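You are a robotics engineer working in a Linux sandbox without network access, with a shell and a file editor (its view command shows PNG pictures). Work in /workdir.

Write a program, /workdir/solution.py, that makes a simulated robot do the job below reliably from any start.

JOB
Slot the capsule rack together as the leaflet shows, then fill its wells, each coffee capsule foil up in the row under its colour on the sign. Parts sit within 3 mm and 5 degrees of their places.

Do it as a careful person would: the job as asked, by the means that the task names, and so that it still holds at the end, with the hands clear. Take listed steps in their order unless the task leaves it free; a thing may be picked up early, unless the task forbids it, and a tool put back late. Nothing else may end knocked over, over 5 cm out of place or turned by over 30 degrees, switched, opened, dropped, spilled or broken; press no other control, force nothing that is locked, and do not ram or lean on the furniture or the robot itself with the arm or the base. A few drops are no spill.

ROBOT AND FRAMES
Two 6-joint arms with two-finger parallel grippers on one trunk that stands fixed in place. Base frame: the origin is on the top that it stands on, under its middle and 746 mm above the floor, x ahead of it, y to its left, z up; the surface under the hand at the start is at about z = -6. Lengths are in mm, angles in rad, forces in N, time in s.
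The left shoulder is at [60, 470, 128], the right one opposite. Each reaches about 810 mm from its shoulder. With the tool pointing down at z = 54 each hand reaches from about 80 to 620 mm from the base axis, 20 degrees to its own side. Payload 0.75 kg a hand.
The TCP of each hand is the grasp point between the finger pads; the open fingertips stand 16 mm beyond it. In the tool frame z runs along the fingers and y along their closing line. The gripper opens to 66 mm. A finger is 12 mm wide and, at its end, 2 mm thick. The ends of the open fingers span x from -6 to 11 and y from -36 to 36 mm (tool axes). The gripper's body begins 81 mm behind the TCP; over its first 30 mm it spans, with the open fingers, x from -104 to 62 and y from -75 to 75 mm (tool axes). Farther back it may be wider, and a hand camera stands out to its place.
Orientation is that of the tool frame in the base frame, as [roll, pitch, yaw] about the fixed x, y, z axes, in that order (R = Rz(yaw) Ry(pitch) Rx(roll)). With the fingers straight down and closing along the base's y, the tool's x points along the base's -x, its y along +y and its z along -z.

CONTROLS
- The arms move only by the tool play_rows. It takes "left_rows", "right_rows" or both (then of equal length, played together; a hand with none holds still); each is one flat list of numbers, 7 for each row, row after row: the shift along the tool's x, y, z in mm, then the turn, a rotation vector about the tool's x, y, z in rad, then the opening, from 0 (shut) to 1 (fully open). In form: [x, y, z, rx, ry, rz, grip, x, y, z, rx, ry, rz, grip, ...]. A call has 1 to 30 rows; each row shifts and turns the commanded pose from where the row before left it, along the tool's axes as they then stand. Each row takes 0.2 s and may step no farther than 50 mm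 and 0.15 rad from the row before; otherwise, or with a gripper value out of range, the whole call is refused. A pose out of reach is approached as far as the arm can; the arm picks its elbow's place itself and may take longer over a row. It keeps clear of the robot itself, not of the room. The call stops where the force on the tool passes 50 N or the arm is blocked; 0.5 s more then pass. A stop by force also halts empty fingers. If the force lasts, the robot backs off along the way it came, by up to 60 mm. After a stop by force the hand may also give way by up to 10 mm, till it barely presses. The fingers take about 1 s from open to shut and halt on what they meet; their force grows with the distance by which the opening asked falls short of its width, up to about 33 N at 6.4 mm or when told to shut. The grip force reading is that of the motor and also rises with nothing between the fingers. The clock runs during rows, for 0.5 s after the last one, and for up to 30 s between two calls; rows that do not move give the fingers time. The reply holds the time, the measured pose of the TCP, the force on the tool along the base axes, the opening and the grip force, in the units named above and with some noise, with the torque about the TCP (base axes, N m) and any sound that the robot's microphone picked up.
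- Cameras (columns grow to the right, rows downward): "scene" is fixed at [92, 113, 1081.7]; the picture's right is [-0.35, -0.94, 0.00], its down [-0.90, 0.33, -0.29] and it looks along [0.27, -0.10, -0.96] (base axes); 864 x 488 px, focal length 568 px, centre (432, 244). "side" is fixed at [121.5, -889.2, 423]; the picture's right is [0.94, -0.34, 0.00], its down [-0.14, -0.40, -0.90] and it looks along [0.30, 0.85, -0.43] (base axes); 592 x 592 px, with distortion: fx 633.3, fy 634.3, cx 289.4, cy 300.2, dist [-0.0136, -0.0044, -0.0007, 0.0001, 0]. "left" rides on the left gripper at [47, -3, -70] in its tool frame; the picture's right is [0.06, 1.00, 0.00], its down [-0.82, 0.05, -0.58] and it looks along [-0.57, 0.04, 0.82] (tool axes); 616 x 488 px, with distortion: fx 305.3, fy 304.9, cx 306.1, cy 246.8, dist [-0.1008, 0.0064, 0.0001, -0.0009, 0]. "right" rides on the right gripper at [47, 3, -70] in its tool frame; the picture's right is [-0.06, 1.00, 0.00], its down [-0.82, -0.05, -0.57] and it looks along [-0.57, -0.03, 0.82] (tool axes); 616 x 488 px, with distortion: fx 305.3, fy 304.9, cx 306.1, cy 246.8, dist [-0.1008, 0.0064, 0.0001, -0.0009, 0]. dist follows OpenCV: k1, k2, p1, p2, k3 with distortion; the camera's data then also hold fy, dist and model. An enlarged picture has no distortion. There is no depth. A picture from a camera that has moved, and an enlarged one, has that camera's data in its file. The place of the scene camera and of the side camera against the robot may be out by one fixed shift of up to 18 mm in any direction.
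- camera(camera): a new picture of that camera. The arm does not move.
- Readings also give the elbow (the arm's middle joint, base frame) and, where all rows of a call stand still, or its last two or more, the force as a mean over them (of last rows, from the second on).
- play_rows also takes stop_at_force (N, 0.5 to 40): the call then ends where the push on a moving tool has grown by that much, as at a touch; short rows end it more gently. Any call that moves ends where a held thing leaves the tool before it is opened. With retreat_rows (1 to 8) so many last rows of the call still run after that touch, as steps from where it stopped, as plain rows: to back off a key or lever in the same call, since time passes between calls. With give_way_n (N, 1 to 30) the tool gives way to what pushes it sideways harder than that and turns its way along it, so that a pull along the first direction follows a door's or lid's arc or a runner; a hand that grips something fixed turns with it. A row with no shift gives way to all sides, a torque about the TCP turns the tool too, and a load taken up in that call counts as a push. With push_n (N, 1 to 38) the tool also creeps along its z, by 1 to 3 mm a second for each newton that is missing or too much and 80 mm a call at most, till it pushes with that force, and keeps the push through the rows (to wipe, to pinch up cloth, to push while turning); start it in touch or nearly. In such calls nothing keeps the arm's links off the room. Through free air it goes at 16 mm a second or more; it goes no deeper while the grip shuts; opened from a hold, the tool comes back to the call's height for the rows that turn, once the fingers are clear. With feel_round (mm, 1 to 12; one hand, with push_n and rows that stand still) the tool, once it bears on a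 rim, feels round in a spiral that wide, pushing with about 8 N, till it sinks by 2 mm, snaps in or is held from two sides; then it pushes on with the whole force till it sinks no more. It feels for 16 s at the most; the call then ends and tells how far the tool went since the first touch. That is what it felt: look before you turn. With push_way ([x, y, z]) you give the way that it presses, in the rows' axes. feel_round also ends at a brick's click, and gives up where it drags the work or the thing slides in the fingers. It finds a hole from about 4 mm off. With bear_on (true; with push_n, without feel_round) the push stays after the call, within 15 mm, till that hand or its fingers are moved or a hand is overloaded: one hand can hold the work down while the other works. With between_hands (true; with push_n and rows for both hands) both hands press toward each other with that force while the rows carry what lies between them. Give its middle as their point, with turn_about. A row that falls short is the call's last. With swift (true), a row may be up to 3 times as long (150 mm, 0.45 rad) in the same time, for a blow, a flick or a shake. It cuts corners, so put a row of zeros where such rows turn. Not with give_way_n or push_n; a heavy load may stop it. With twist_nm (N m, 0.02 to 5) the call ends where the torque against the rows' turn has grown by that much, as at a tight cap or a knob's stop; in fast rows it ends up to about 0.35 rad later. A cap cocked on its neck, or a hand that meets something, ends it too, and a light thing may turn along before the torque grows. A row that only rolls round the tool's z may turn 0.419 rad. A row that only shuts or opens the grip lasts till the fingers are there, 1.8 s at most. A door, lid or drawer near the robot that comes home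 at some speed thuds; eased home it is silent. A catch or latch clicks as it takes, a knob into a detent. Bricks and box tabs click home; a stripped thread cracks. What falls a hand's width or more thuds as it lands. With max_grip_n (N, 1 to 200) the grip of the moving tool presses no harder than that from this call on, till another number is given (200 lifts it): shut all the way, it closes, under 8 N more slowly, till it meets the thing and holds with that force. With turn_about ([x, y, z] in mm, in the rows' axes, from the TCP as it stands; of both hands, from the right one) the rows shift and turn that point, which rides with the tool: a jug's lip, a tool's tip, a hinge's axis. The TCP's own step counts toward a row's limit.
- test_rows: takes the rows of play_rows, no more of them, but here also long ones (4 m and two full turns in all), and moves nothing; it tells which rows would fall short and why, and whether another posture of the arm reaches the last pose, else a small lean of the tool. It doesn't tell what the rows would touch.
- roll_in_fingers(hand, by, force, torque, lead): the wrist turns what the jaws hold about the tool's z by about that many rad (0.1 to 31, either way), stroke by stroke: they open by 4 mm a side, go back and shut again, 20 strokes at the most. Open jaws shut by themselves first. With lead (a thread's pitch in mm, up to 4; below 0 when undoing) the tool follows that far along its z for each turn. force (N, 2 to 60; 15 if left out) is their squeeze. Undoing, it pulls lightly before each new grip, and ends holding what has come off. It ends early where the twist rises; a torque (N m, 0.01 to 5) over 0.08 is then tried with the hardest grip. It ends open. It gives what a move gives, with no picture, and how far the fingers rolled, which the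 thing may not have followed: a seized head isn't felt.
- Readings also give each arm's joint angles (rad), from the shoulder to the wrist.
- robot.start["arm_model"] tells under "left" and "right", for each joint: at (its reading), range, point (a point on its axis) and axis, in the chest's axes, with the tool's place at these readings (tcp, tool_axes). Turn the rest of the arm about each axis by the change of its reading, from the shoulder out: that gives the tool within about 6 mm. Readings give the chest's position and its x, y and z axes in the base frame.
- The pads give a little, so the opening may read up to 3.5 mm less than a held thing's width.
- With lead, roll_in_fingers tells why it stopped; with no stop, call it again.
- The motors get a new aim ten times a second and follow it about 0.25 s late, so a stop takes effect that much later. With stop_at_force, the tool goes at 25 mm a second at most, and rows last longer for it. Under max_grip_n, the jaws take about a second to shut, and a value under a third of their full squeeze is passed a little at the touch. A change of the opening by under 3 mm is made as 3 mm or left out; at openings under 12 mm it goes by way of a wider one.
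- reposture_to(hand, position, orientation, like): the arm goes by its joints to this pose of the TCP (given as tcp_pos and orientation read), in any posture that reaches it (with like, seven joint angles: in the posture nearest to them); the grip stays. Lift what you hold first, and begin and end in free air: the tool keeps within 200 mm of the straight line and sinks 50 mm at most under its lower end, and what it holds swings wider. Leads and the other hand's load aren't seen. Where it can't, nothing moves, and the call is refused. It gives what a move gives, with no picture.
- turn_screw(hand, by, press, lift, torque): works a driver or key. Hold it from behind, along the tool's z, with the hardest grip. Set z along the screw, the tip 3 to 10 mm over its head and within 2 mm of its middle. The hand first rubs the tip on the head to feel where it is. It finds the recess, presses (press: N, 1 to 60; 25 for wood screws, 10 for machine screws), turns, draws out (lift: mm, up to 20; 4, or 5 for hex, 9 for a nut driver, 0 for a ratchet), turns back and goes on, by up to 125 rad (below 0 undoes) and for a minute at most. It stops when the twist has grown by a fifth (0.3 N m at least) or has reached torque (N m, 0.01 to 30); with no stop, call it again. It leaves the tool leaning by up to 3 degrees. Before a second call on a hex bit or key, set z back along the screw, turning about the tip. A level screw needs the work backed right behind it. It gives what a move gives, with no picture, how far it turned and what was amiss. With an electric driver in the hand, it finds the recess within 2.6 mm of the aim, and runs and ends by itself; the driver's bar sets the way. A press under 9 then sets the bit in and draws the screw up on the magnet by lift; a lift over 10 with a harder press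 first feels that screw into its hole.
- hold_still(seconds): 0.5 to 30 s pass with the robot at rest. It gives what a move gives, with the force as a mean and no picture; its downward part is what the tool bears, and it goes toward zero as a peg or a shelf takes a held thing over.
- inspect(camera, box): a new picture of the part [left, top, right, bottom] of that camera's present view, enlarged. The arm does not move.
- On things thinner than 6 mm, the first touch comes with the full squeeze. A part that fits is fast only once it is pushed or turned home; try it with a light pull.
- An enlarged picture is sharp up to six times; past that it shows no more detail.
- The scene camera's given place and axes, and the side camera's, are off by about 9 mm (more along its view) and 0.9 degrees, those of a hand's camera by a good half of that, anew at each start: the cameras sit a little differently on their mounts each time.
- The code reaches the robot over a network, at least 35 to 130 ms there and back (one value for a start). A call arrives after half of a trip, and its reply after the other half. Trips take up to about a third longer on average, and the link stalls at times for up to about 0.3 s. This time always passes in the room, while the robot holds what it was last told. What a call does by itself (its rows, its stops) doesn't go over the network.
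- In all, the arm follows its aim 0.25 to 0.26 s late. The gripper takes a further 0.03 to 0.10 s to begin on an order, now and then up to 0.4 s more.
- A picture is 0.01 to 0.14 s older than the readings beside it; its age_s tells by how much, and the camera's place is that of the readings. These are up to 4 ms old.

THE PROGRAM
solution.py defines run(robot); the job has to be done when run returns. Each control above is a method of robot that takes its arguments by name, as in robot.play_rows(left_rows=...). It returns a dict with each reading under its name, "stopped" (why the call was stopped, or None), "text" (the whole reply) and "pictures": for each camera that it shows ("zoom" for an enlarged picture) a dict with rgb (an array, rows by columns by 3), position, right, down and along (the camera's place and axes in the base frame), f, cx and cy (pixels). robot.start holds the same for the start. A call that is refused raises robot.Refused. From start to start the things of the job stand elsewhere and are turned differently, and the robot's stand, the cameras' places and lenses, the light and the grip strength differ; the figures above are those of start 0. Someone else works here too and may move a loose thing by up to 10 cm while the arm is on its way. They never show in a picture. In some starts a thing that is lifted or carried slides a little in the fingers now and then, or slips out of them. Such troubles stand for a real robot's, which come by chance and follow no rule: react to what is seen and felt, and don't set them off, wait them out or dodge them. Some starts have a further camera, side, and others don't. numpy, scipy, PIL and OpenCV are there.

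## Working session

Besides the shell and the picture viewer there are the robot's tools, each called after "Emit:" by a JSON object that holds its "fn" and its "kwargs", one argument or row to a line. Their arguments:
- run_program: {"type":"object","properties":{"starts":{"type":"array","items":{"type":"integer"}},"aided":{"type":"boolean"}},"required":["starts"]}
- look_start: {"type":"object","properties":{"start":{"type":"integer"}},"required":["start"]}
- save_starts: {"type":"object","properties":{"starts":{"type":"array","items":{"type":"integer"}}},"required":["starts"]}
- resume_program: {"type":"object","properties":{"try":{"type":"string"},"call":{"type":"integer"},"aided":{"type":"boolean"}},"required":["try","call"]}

Start 0 reads:
time: 0.0
left_tcp_pos: [344.6, 83.6, 214.6]
left_orientation: [3.131, -0.007, 3.138]
left_force: [-0.9, 1.2, -1.1]
left_ft_torque: [-0.08, -0.03, 0.0]
left_gripper_width: 66.0
left_grip_force: 0.2
left_joint angles: [0.935, 0.456, 0.0, 0.972, 0.0, 1.728, 0.934]
left_elbow: [170.0, 321.0, 371.1]
right_tcp_pos: [313.2, -278.1, 310.7]
right_orientation: [-3.134, -0.007, 3.142]
right_force: [-1.0, 0.6, 0.3]
right_ft_torque: [-0.03, -0.07, 0.01]
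right_gripper_width: 66.0
right_grip_force: 0.0
right_joint angles: [0.649, -0.098, 0.0, 1.403, 0.0, 1.845, 0.649]
right_elbow: [84.0, -451.9, 432.0]
chest position: [-0.0, -0.2, 128.0]
chest axes: [[1.0, -0.0004, 0.0], [0.0004, 1.0, 0.0], [0.0, 0.0, 1.0]]
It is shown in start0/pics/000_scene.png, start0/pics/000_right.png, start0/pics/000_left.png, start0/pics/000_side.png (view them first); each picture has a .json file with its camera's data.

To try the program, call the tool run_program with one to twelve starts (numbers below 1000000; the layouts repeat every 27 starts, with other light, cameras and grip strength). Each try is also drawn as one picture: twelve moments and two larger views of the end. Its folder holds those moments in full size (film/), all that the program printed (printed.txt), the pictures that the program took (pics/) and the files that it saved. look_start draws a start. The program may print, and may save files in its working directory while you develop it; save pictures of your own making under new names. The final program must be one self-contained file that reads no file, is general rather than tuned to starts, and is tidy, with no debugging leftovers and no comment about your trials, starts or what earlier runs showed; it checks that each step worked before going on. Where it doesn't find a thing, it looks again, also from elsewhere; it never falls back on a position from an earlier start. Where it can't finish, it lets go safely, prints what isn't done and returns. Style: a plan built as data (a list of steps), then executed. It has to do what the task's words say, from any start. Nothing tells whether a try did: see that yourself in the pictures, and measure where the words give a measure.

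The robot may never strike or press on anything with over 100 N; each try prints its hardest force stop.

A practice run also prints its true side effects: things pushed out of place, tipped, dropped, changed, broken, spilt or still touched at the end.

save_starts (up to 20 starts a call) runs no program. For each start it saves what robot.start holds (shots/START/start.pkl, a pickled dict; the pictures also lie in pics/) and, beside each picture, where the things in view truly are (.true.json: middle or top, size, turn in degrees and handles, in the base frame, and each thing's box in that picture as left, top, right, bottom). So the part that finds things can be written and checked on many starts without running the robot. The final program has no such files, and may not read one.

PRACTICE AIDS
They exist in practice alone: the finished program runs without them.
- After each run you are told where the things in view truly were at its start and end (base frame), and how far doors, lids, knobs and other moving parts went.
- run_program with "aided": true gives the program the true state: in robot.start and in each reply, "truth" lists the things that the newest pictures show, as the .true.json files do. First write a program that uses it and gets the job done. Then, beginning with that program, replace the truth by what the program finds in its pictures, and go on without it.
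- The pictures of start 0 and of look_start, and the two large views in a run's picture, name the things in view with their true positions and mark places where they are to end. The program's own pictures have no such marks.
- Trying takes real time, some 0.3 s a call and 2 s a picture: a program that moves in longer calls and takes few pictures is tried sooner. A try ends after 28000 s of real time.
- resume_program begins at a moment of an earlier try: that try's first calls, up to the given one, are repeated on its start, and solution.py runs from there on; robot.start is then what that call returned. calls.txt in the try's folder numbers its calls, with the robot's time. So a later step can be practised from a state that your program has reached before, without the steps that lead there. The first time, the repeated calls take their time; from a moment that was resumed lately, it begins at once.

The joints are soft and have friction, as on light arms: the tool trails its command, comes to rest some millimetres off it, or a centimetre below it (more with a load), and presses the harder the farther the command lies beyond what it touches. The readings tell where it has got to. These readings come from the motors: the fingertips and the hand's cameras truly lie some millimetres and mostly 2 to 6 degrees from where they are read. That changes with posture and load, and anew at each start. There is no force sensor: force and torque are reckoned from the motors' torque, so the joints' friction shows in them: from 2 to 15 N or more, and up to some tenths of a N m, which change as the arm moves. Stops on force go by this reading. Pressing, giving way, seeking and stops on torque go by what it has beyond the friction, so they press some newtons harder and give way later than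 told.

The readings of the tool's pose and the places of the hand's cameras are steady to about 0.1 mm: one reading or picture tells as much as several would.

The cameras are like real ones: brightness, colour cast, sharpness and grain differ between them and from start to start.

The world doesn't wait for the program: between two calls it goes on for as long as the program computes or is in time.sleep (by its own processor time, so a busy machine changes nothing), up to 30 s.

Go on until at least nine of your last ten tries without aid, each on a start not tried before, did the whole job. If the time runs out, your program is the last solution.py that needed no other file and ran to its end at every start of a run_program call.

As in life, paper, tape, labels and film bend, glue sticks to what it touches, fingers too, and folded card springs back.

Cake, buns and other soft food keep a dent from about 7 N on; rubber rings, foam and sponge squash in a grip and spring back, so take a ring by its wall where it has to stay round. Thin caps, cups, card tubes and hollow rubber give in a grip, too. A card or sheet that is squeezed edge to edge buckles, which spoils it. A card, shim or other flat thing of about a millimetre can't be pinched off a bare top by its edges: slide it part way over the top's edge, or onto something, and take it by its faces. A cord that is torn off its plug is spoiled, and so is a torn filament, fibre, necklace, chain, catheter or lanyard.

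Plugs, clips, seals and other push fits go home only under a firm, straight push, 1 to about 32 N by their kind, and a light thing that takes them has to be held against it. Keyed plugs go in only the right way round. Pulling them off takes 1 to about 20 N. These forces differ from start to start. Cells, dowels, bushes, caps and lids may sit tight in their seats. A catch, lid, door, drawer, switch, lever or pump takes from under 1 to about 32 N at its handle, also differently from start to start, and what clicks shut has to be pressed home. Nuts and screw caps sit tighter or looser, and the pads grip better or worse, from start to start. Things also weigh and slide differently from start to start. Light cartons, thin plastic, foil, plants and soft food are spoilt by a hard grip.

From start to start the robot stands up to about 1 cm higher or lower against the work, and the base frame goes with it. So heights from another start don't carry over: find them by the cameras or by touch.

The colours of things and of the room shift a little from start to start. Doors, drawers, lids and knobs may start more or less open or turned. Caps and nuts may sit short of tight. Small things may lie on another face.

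```bash
cd /workdir; ls -laR . | head -60; cat start0/pics/*.json; nproc; free -g
```

```text
.:
total 16
drwxr-xr-x  4 agent agent 4096 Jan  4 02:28 .
drwxr-xr-x 22 root  root  4096 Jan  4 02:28 ..
drwxr-xr-x  2 agent agent 4096 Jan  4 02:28 pics
drwxr-xr-x  3 agent agent 4096 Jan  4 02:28 start0

./pics:
total 8
drwxr-xr-x 2 agent agent 4096 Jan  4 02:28 .
drwxr-xr-x 4 agent agent 4096 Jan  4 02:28 ..

./start0:
total 12
drwxr-xr-x 3 agent agent 4096 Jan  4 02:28 .
drwxr-xr-x 4 agent agent 4096 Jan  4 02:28 ..
drwxr-xr-x 2 agent agent 4096 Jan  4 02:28 pics

./start0/pics:
total 2048
drwxr-xr-x 2 agent agent   4096 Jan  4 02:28 .
drwxr-xr-x 3 agent agent   4096 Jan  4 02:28 ..
-rw-r--r-- 1 agent agent    273 Jan  1  1970 000_left.json
-rw-r--r-- 1 agent agent 459493 Jan  1  1970 000_left.png
-rw-r--r-- 1 agent agent    276 Jan  1  1970 000_right.json
-rw-r--r-- 1 agent agent 438868 Jan  1  1970 000_right.png
-rw-r--r-- 1 agent agent    195 Jan  1  1970 000_scene.json
-rw-r--r-- 1 agent agent 614182 Jan  1  1970 000_scene.png
-rw-r--r-- 1 agent agent    274 Jan  1  1970 000_side.json
-rw-r--r-- 1 agent agent 548941 Jan  1  1970 000_side.png
{"position": [296.9, 80.5, 285.5], "right": [-0.0575, 0.9983, 0.0121], "down": [0.8202, 0.0404, 0.5707], "along": [0.5692, 0.0427, -0.8211], "f": 305.3, "cx": 306.1, "cy": 246.8, "fy": 304.9, "dist": [-0.1008, 0.0064, 0.0001, -0.0009, 0], "model": "radial", "age_s": 0.016}{"position": [266.8, -274.3, 380.9], "right": [0.0602, 0.9982, -0.0059], "down": [0.8206, -0.046, 0.5697], "along": [0.5684, -0.0392, -0.8218], "f": 305.3, "cx": 306.1, "cy": 246.8, "fy": 304.9, "dist": [-0.1008, 0.0064, 0.0001, -0.0009, 0], "model": "radial", "age_s": 0.049}{"position": [92.0, 113.0, 1081.7], "right": [-0.3478, -0.9376, 0.0], "down": [-0.8982, 0.3332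, -0.2866], "along": [0.2687, -0.0997, -0.9581], "f": 568.4, "cx": 432.0, "cy": 244.0, "age_s": 0.03}{"position": [121.5, -889.2, 423.0], "right": [0.9415, -0.337, 0.0], "down": [-0.1439, -0.4021, -0.9042], "along": [0.3047, 0.8513, -0.4271], "f": 633.3, "cx": 289.4, "cy": 300.2, "fy": 634.3, "dist": [-0.0136, -0.0044, -0.0007, 0.0001, 0], "model": "radial", "age_s": 0.02}2
               total        used        free      shared  buff/cache   available
Mem:               3           0           3           0           0           3
Swap:              0           0           0
```

View /workdir/start0/pics/000_scene.png

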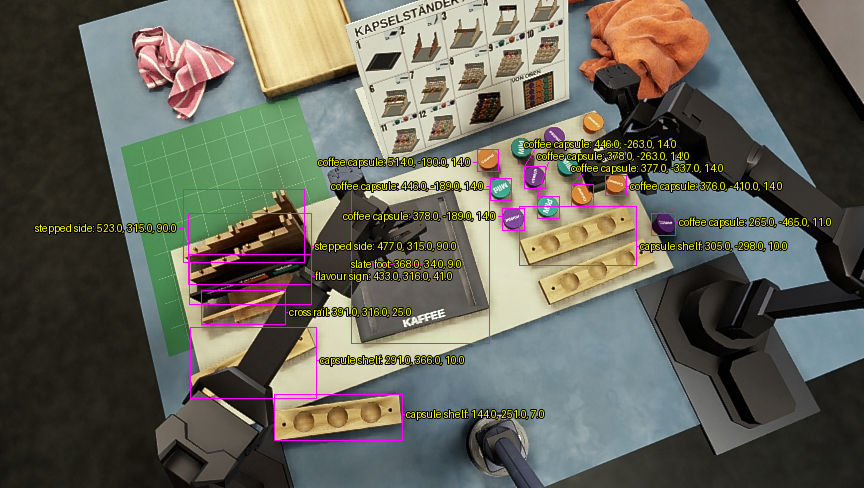

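View /workdir/start0/pics/000_right.png

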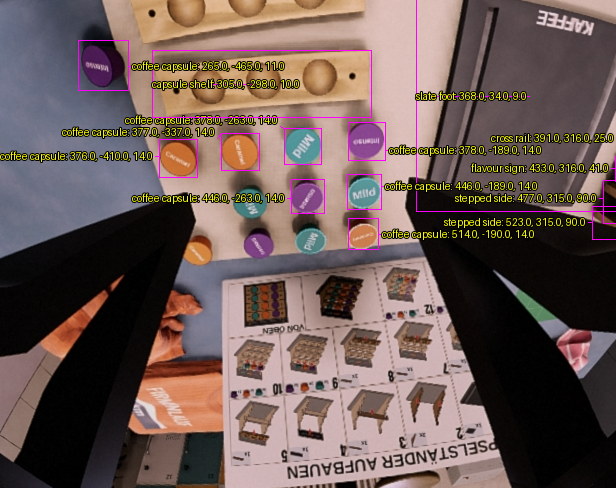

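View /workdir/start0/pics/000_left.png

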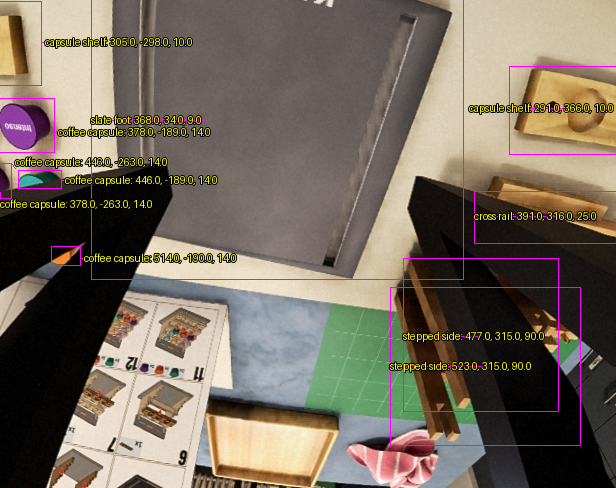

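View /workdir/start0/pics/000_side.png

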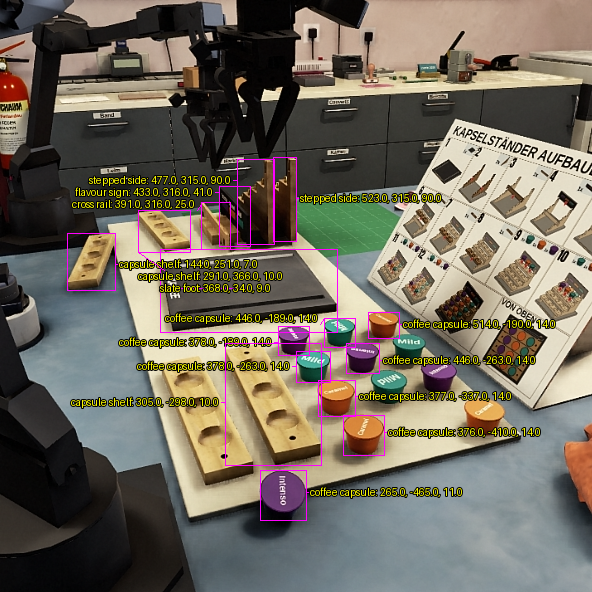

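Emit:
{"fn": "save_starts", "kwargs": {
  "starts": [0,1,2,3,4,5,6,7,8,9,10,11,12,13,14,15,16,17,18,19]
}}

```text
shots/0: start.pkl, pics/000_scene.true.json, pics/000_right.true.json, pics/000_left.true.json, pics/000_side.true.json
shots/1: start.pkl, pics/000_scene.true.json, pics/000_right.true.json, pics/000_left.true.json, pics/000_side.true.json
shots/2: start.pkl, pics/000_scene.true.json, pics/000_right.true.json, pics/000_left.true.json, pics/000_side.true.json
shots/3: start.pkl, pics/000_scene.true.json, pics/000_right.true.json, pics/000_left.true.json, pics/000_side.true.json
shots/4: start.pkl, pics/000_scene.true.json, pics/000_right.true.json, pics/000_left.true.json, pics/000_side.true.json
shots/5: start.pkl, pics/000_scene.true.json, pics/000_right.true.json, pics/000_left.true.json, pics/000_side.true.json
shots/6: start.pkl, pics/000_scene.true.json, pics/000_right.true.json, pics/000_left.true.json, pics/000_side.true.json
shots/7: start.pkl, pics/000_scene.true.json, pics/000_right.true.json, pics/000_left.true.json, pics/000_side.true.json
shots/8: start.pkl, pics/000_scene.true.json, pics/000_right.true.json, pics/000_left.true.json, pics/000_side.true.json
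shots/9: start.pkl, pics/000_scene.true.json, pics/000_right.true.json, pics/000_left.true.json, pics/000_side.true.json
shots/10: start.pkl, pics/000_scene.true.json, pics/000_right.true.json, pics/000_left.true.json, pics/000_side.true.json
shots/11: start.pkl, pics/000_scene.true.json, pics/000_right.true.json, pics/000_left.true.json, pics/000_side.true.json
shots/12: start.pkl, pics/000_scene.true.json, pics/000_right.true.json, pics/000_left.true.json, pics/000_side.true.json
shots/13: start.pkl, pics/000_scene.true.json, pics/000_right.true.json, pics/000_left.true.json, pics/000_side.true.json
shots/14: start.pkl, pics/000_scene.true.json, pics/000_right.true.json, pics/000_left.true.json, pics/000_side.true.json
shots/15: start.pkl, pics/000_scene.true.json, pics/000_right.true.json, pics/000_left.true.json, pics/000_side.true.json
shots/16: start.pkl, pics/000_scene.true.json, pics/000_right.true.json, pics/000_left.true.json, pics/000_side.true.json
shots/17: start.pkl, pics/000_scene.true.json, pics/000_right.true.json, pics/000_left.true.json, pics/000_side.true.json
shots/18: start.pkl, pics/000_scene.true.json, pics/000_right.true.json, pics/000_left.true.json, pics/000_side.true.json
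shots/19: start.pkl, pics/000_scene.true.json, pics/000_right.true.json, pics/000_left.true.json, pics/000_side.true.json
```

Emit:
{"fn": "save_starts", "kwargs": {
  "starts": [20,21,22,23,24,25,26,27,28,29,30,31,32,33,34,35,36,37,38,39]
}}

```text
shots/20: start.pkl, pics/000_scene.true.json, pics/000_right.true.json, pics/000_left.true.json, pics/000_side.true.json
shots/21: start.pkl, pics/000_scene.true.json, pics/000_right.true.json, pics/000_left.true.json, pics/000_side.true.json
shots/22: start.pkl, pics/000_scene.true.json, pics/000_right.true.json, pics/000_left.true.json, pics/000_side.true.json
shots/23: start.pkl, pics/000_scene.true.json, pics/000_right.true.json, pics/000_left.true.json, pics/000_side.true.json
shots/24: start.pkl, pics/000_scene.true.json, pics/000_right.true.json, pics/000_left.true.json, pics/000_side.true.json
shots/25: start.pkl, pics/000_scene.true.json, pics/000_right.true.json, pics/000_left.true.json, pics/000_side.true.json
shots/26: start.pkl, pics/000_scene.true.json, pics/000_right.true.json, pics/000_left.true.json, pics/000_side.true.json
shots/27: start.pkl, pics/000_scene.true.json, pics/000_right.true.json, pics/000_left.true.json, pics/000_side.true.json
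shots/28: start.pkl, pics/000_scene.true.json, pics/000_right.true.json, pics/000_left.true.json, pics/000_side.true.json
shots/29: start.pkl, pics/000_scene.true.json, pics/000_right.true.json, pics/000_left.true.json, pics/000_side.true.json
shots/30: start.pkl, pics/000_scene.true.json, pics/000_right.true.json, pics/000_left.true.json, pics/000_side.true.json
shots/31: start.pkl, pics/000_scene.true.json, pics/000_right.true.json, pics/000_left.true.json, pics/000_side.true.json
shots/32: start.pkl, pics/000_scene.true.json, pics/000_right.true.json, pics/000_left.true.json, pics/000_side.true.json
shots/33: start.pkl, pics/000_scene.true.json, pics/000_right.true.json, pics/000_left.true.json, pics/000_side.true.json
shots/34: start.pkl, pics/000_scene.true.json, pics/000_right.true.json, pics/000_left.true.json, pics/000_side.true.json
shots/35: start.pkl, pics/000_scene.true.json, pics/000_right.true.json, pics/000_left.true.json, pics/000_side.true.json
shots/36: start.pkl, pics/000_scene.true.json, pics/000_right.true.json, pics/000_left.true.json, pics/000_side.true.json
shots/37: start.pkl, pics/000_scene.true.json, pics/000_right.true.json, pics/000_left.true.json, pics/000_side.true.json
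shots/38: start.pkl, pics/000_scene.true.json, pics/000_right.true.json, pics/000_left.true.json, pics/000_side.true.json
shots/39: start.pkl, pics/000_scene.true.json, pics/000_right.true.json, pics/000_left.true.json, pics/000_side.true.json
```

```bash
cd /workdir; ls shots/0/pics; cat shots/0/pics/000_scene.true.json; echo; python3 -c "
import pickle
d=pickle.load(open('shots/0/start.pkl','rb'))
for k,v in d.items():
    if k=='pictures':
        for c,p in v.items(): print(c,{a:(b if a!='rgb' else b.shape) for a,b in p.items()})
    else: print(k,repr(v))
"; python3 --version; python3 -c "import cv2,scipy,numpy;print(cv2.__version__,scipy.__version__,numpy.__version__)"; pip list 2>/dev/null; which gcc g++ cc
```

```text
000_left.json
000_left.png
000_left.true.json
000_right.json
000_right.png
000_right.true.json
000_scene.json
000_scene.png
000_scene.true.json
000_side.json
000_side.png
000_side.true.json
{"time_s": 0.0, "things": [{"name": "slate foot", "centre": [368.0, 34.0, 9.0], "size": [250.0, 250.0, 14.0], "yaw": -95.0, "tilt": 0, "foot_top_z": [2.0, 16.0], "box": [351, 189, 489, 343]}, {"name": "stepped side", "centre": [523.0, 315.0, 90.0], "size": [228.0, 12.0, 160.0], "yaw": -91.0, "tilt": 0, "foot_top_z": [10.0, 170.0], "box": [183, 189, 304, 262]}, {"name": "stepped side", "centre": [477.0, 315.0, 90.0], "size": [228.0, 12.0, 160.0], "yaw": -91.0, "tilt": 0, "foot_top_z": [10.0, 170.0], "box": [188, 213, 311, 284]}, {"name": "cross rail", "centre": [391.0, 316.0, 25.0], "size": [226.0, 6.0, 30.0], "yaw": -91.0, "tilt": 0, "foot_top_z": [10.0, 40.0], "box": [201, 290, 285, 324]}, {"name": "flavour sign", "centre": [433.0, 316.0, 41.0], "size": [226.0, 6.0, 62.0], "yaw": -91.0, "tilt": 0, "foot_top_z": [10.0, 72.0], "box": [189, 254, 311, 304]}, {"name":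 "capsule shelf", "centre": [144.0, 251.0, 7.0], "size": [226.0, 50.0, 16.0], "yaw": -103.0, "tilt": 5, "foot_top_z": [-6.0, 19.0], "box": [274, 394, 402, 440]}, {"name": "coffee capsule", "centre": [378.0, -189.0, 14.0], "size": [43.0, 43.0, 24.0], "yaw": -91.0, "tilt": 0, "foot_top_z": [2.0, 26.0], "box": [502, 208, 524, 230]}, {"name": "coffee capsule", "centre": [377.0, -337.0, 14.0], "size": [43.0, 43.0, 24.0], "yaw": 3.0, "tilt": 0, "foot_top_z": [2.0, 26.0], "box": [571, 184, 593, 206]}, {"name": "coffee capsule", "centre": [378.0, -263.0, 14.0], "size": [43.0, 43.0, 24.0], "yaw": -44.0, "tilt": 0, "foot_top_z": [2.0, 26.0], "box": [537, 196, 559, 218]}, {"name": "capsule shelf", "centre": [291.0, 366.0, 10.0], "size": [226.0, 50.0, 16.0], "yaw": 96.0, "tilt": 0, "foot_top_z": [2.0, 18.0], "box": [190, 327, 316, 398]}, {"name": "coffee capsule", "centre": [446.0, -263.0, 14.0], "size": [43.0, 43.0, 24.0], "yaw": 144.0, "tilt": 0, "foot_top_z": [2.0, 26.0], "box": [524, 166, 545, 188]}, {"name": "coffee capsule", "centre": [514.0, -190.0, 14.0], "size": [43.0, 43.0, 24.0], "yaw": -75.0, "tilt": 0, "foot_top_z": [2.0, 26.0], "box": [477, 149, 498, 171]}, {"name": "coffee capsule", "centre": [446.0, -189.0, 14.0], "size": [43.0, 43.0, 24.0], "yaw": 97.0, "tilt": 0, "foot_top_z": [2.0, 26.0], "box": [490, 178, 511, 200]}, {"name": "capsule shelf", "centre": [305.0, -298.0, 10.0], "size": [226.0, 50.0, 16.0], "yaw": -92.0, "tilt": 0, "foot_top_z": [2.0, 18.0], "box": [519, 206, 636, 265]}, {"name": "coffee capsule", "centre": [265.0, -465.0, 11.0], "size": [43.0, 43.0, 24.0], "yaw": -106.0, "tilt": 19, "foot_top_z": [-9.0, 31.0], "box": [651, 213, 675, 235]}, {"name": "coffee capsule", "centre": [376.0, -410.0, 14.0], "size": [43.0, 43.0, 24.0], "yaw": 50.0, "tilt": 0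, "foot_top_z": [2.0, 26.0], "box": [605, 175, 626, 195]}]}
stopped None
text 'time: 0.0\nleft_tcp_pos: [344.6, 83.6, 214.6]\nleft_orientation: [3.131, -0.007, 3.138]\nleft_force: [-0.9, 1.2, -1.1]\nleft_ft_torque: [-0.08, -0.03, 0.0]\nleft_gripper_width: 66.0\nleft_grip_force: 0.2\nleft_joint angles: [0.935, 0.456, 0.0, 0.972, 0.0, 1.728, 0.934]\nleft_elbow: [170.0, 321.0, 371.1]\nright_tcp_pos: [313.2, -278.1, 310.7]\nright_orientation: [-3.134, -0.007, 3.142]\nright_force: [-1.0, 0.6, 0.3]\nright_ft_torque: [-0.03, -0.07, 0.01]\nright_gripper_width: 66.0\nright_grip_force: 0.0\nright_joint angles: [0.649, -0.098, 0.0, 1.403, 0.0, 1.845, 0.649]\nright_elbow: [84.0, -451.9, 432.0]\nchest position: [-0.0, -0.2, 128.0]\nchest axes: [[1.0, -0.0004, 0.0], [0.0004, 1.0, 0.0], [0.0, 0.0, 1.0]]'
time 0.0
left_tcp_pos [344.6, 83.6, 214.6]
left_orientation [3.131, -0.007, 3.138]
left_force [-0.9, 1.2, -1.1]
left_ft_torque [-0.08, -0.03, 0.0]
left_gripper_width 66.0
left_grip_force 0.2
left_joint angles [0.935, 0.456, 0.0, 0.972, 0.0, 1.728, 0.934]
left_elbow [170.0, 321.0, 371.1]
right_tcp_pos [313.2, -278.1, 310.7]
right_orientation [-3.134, -0.007, 3.142]
right_force [-1.0, 0.6, 0.3]
right_ft_torque [-0.03, -0.07, 0.01]
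right_gripper_width 66.0
right_grip_force 0.0
right_joint angles [0.649, -0.098, 0.0, 1.403, 0.0, 1.845, 0.649]
right_elbow [84.0, -451.9, 432.0]
chest position [-0.0, -0.2, 128.0]
chest axes [[1.0, -0.0004, 0.0], [0.0004, 1.0, 0.0], [0.0, 0.0, 1.0]]
scene {'position': array([  92. ,  113. , 1081.7]), 'right': array([-0.3478, -0.9376,  0.    ]), 'down': array([-0.8982,  0.3332, -0.2866]), 'along': array([ 0.2687, -0.0997, -0.9581]), 'f': 568.4, 'cx': 432.0, 'cy': 244.0, 'age_s': 0.03, 'rgb': (488, 864, 3)}
right {'position': array([ 266.8, -274.3,  380.9]), 'right': array([ 0.0602,  0.9982, -0.0059]), 'down': array([ 0.8206, -0.046 ,  0.5697]), 'along': array([ 0.5684, -0.0392, -0.8218]), 'f': 305.3, 'cx': 306.1, 'cy': 246.8, 'fy': 304.9, 'dist': array([-1.008e-01,  6.400e-03,  1.000e-04, -9.000e-04,  0.000e+00]), 'model': 'radial', 'age_s': 0.049, 'rgb': (488, 616, 3)}
left {'position': array([296.9,  80.5, 285.5]), 'right': array([-0.0575,  0.9983,  0.0121]), 'down': array([0.8202, 0.0404, 0.5707]), 'along': array([ 0.5692,  0.0427, -0.8211]), 'f': 305.3, 'cx': 306.1, 'cy': 246.8, 'fy': 304.9, 'dist': array([-1.008e-01,  6.400e-03,  1.000e-04, -9.000e-04,  0.000e+00]), 'model': 'radial', 'age_s': 0.016, 'rgb': (488, 616, 3)}
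side {'position': array([ 121.5, -889.2,  423. ]), 'right': array([ 0.9415, -0.337 ,  0.    ]), 'down': array([-0.1439, -0.4021, -0.9042]), 'along': array([ 0.3047,  0.8513, -0.4271]), 'f': 633.3, 'cx': 289.4, 'cy': 300.2, 'fy': 634.3, 'dist': array([-0.0136, -0.0044, -0.0007,  0.0001,  0.    ]), 'model': 'radial', 'age_s': 0.02, 'rgb': (592, 592, 3)}
arm_model {'left': {'at': [0.93619, 0.45518, 0.0, 0.97128, -0.00035, 1.72805, 0.93288], 'range': [[-3.05433, 3.05433], [-1.81514, 1.22173], [0.0, 0.0], [0.03491, 3.10669], [-3.05433, 3.05433], [-1.8326, 2.19911], [-3.05433, 3.05433]], 'point': [[60.0, 470.0, -48.0], [60.0, 470.0, 0.0], [60.0, 470.0, 0.0], [169.9, 320.7, 243.3], [287.3, 161.3, 272.1], [345.9, 81.6, 286.4], [345.2, 82.8, 181.7]], 'axis': [[0.0, 0.0, -1.0], [0.8053, 0.5929, 0.0], [0.0, 0.0, 0.0], [0.8053, 0.5929, 0.0], [-0.5867, 0.7969, -0.1438], [0.8052, 0.5929, 0.0004], [0.0074, -0.0107, 0.9999]], 'slides': [False, False, False, False, False, False, False], 'tcp': [344.5, 83.8, 86.7], 'tool_axes': [[-1.0, 0.0023, 0.0066], [0.0024, 0.9999, 0.0107], [-0.0066, 0.0107, -0.9999]]}, 'right': {'at': [0.64909, -0.09721, 0.0, 1.40394, -0.00035, 1.84534, 0.64839], 'range': [[-3.05433, 3.05433], [-1.81514, 1.22173], [0.0, 0.0], [0.03491, 3.10669], [-3.05433, 3.05433], [-1.8326, 2.19911], [-3.05433, 3.05433]], 'point': [[60.0, -470.0, -48.0], [60.0, -470.0, 0.0], [60.0, -470.0, 0.0], [84.0, -451.8, 304.4], [237.8, -335.1, 356.6], [314.7, -276.7, 382.7], [313.9, -277.4, 277.9]], 'axis': [[0.0, 0.0, 1.0], [-0.6045, 0.7966, 0.0], [0.0, 0.0, 0.0], [-0.6045, 0.7966, 0.0], [0.769, 0.5836, 0.2609], [-0.6044, 0.7967, -0.0004], [-0.0081, -0.0066, -0.9999]], 'slides': [False, False, False, False, False, False, False], 'tcp': [313.2, -278.0, 182.9], 'tool_axes': [[-1.0, 0.0003, 0.0073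], [0.0002, 1.0, -0.0066], [-0.0073, -0.0066, -1.0]]}}
Python 3.13.15
4.12.0 1.16.1 2.3.5which: no gcc in (/usr/local/sbin:/usr/local/bin:/usr/sbin:/usr/bin:/sbin:/bin)
which: no g++ in (/usr/local/sbin:/usr/local/bin:/usr/sbin:/usr/bin:/sbin:/bin)
which: no cc in (/usr/local/sbin:/usr/local/bin:/usr/sbin:/usr/bin:/sbin:/bin)
```

```bash
cd /workdir; mkdir -p v; cat > mont.py <<'E'
import sys
from PIL import Image, ImageDraw
def mont(files,out,cols=2,scale=1.0):
    ims=[Image.open(f).convert('RGB') for f in files]
    w=int(max(i.width for i in ims)*scale);h=int(max(i.height for i in ims)*scale)
    rows=(len(ims)+cols-1)//cols
    M=Image.new('RGB',(w*cols,h*rows))
    for k,i in enumerate(ims):
        i=i.resize((int(i.width*scale),int(i.height*scale)),Image.LANCZOS)
        ImageDraw.Draw(i).text((3,3),files[k][-40:],fill=(255,255,0))
        M.paste(i,((k%cols)*w,(k//cols)*h))
    M.save(out)
if __name__=='__main__':
    mont(sys.argv[4:],sys.argv[1],int(sys.argv[2]),float(sys.argv[3]))
E
python3 mont.py v/a.png 2 1 shots/{0,1,2,3,4,5}/pics/000_scene.png;python3 mont.py v/b.png 2 1 shots/{6,7,8,9,10,11}/pics/000_scene.png; python3 mont.py v/c.png 3 0.7 shots/{12,13,14,15,16,17,18,19,20,21,22,23,24,25,26}/pics/000_scene.png
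```

```text
(no output)
```

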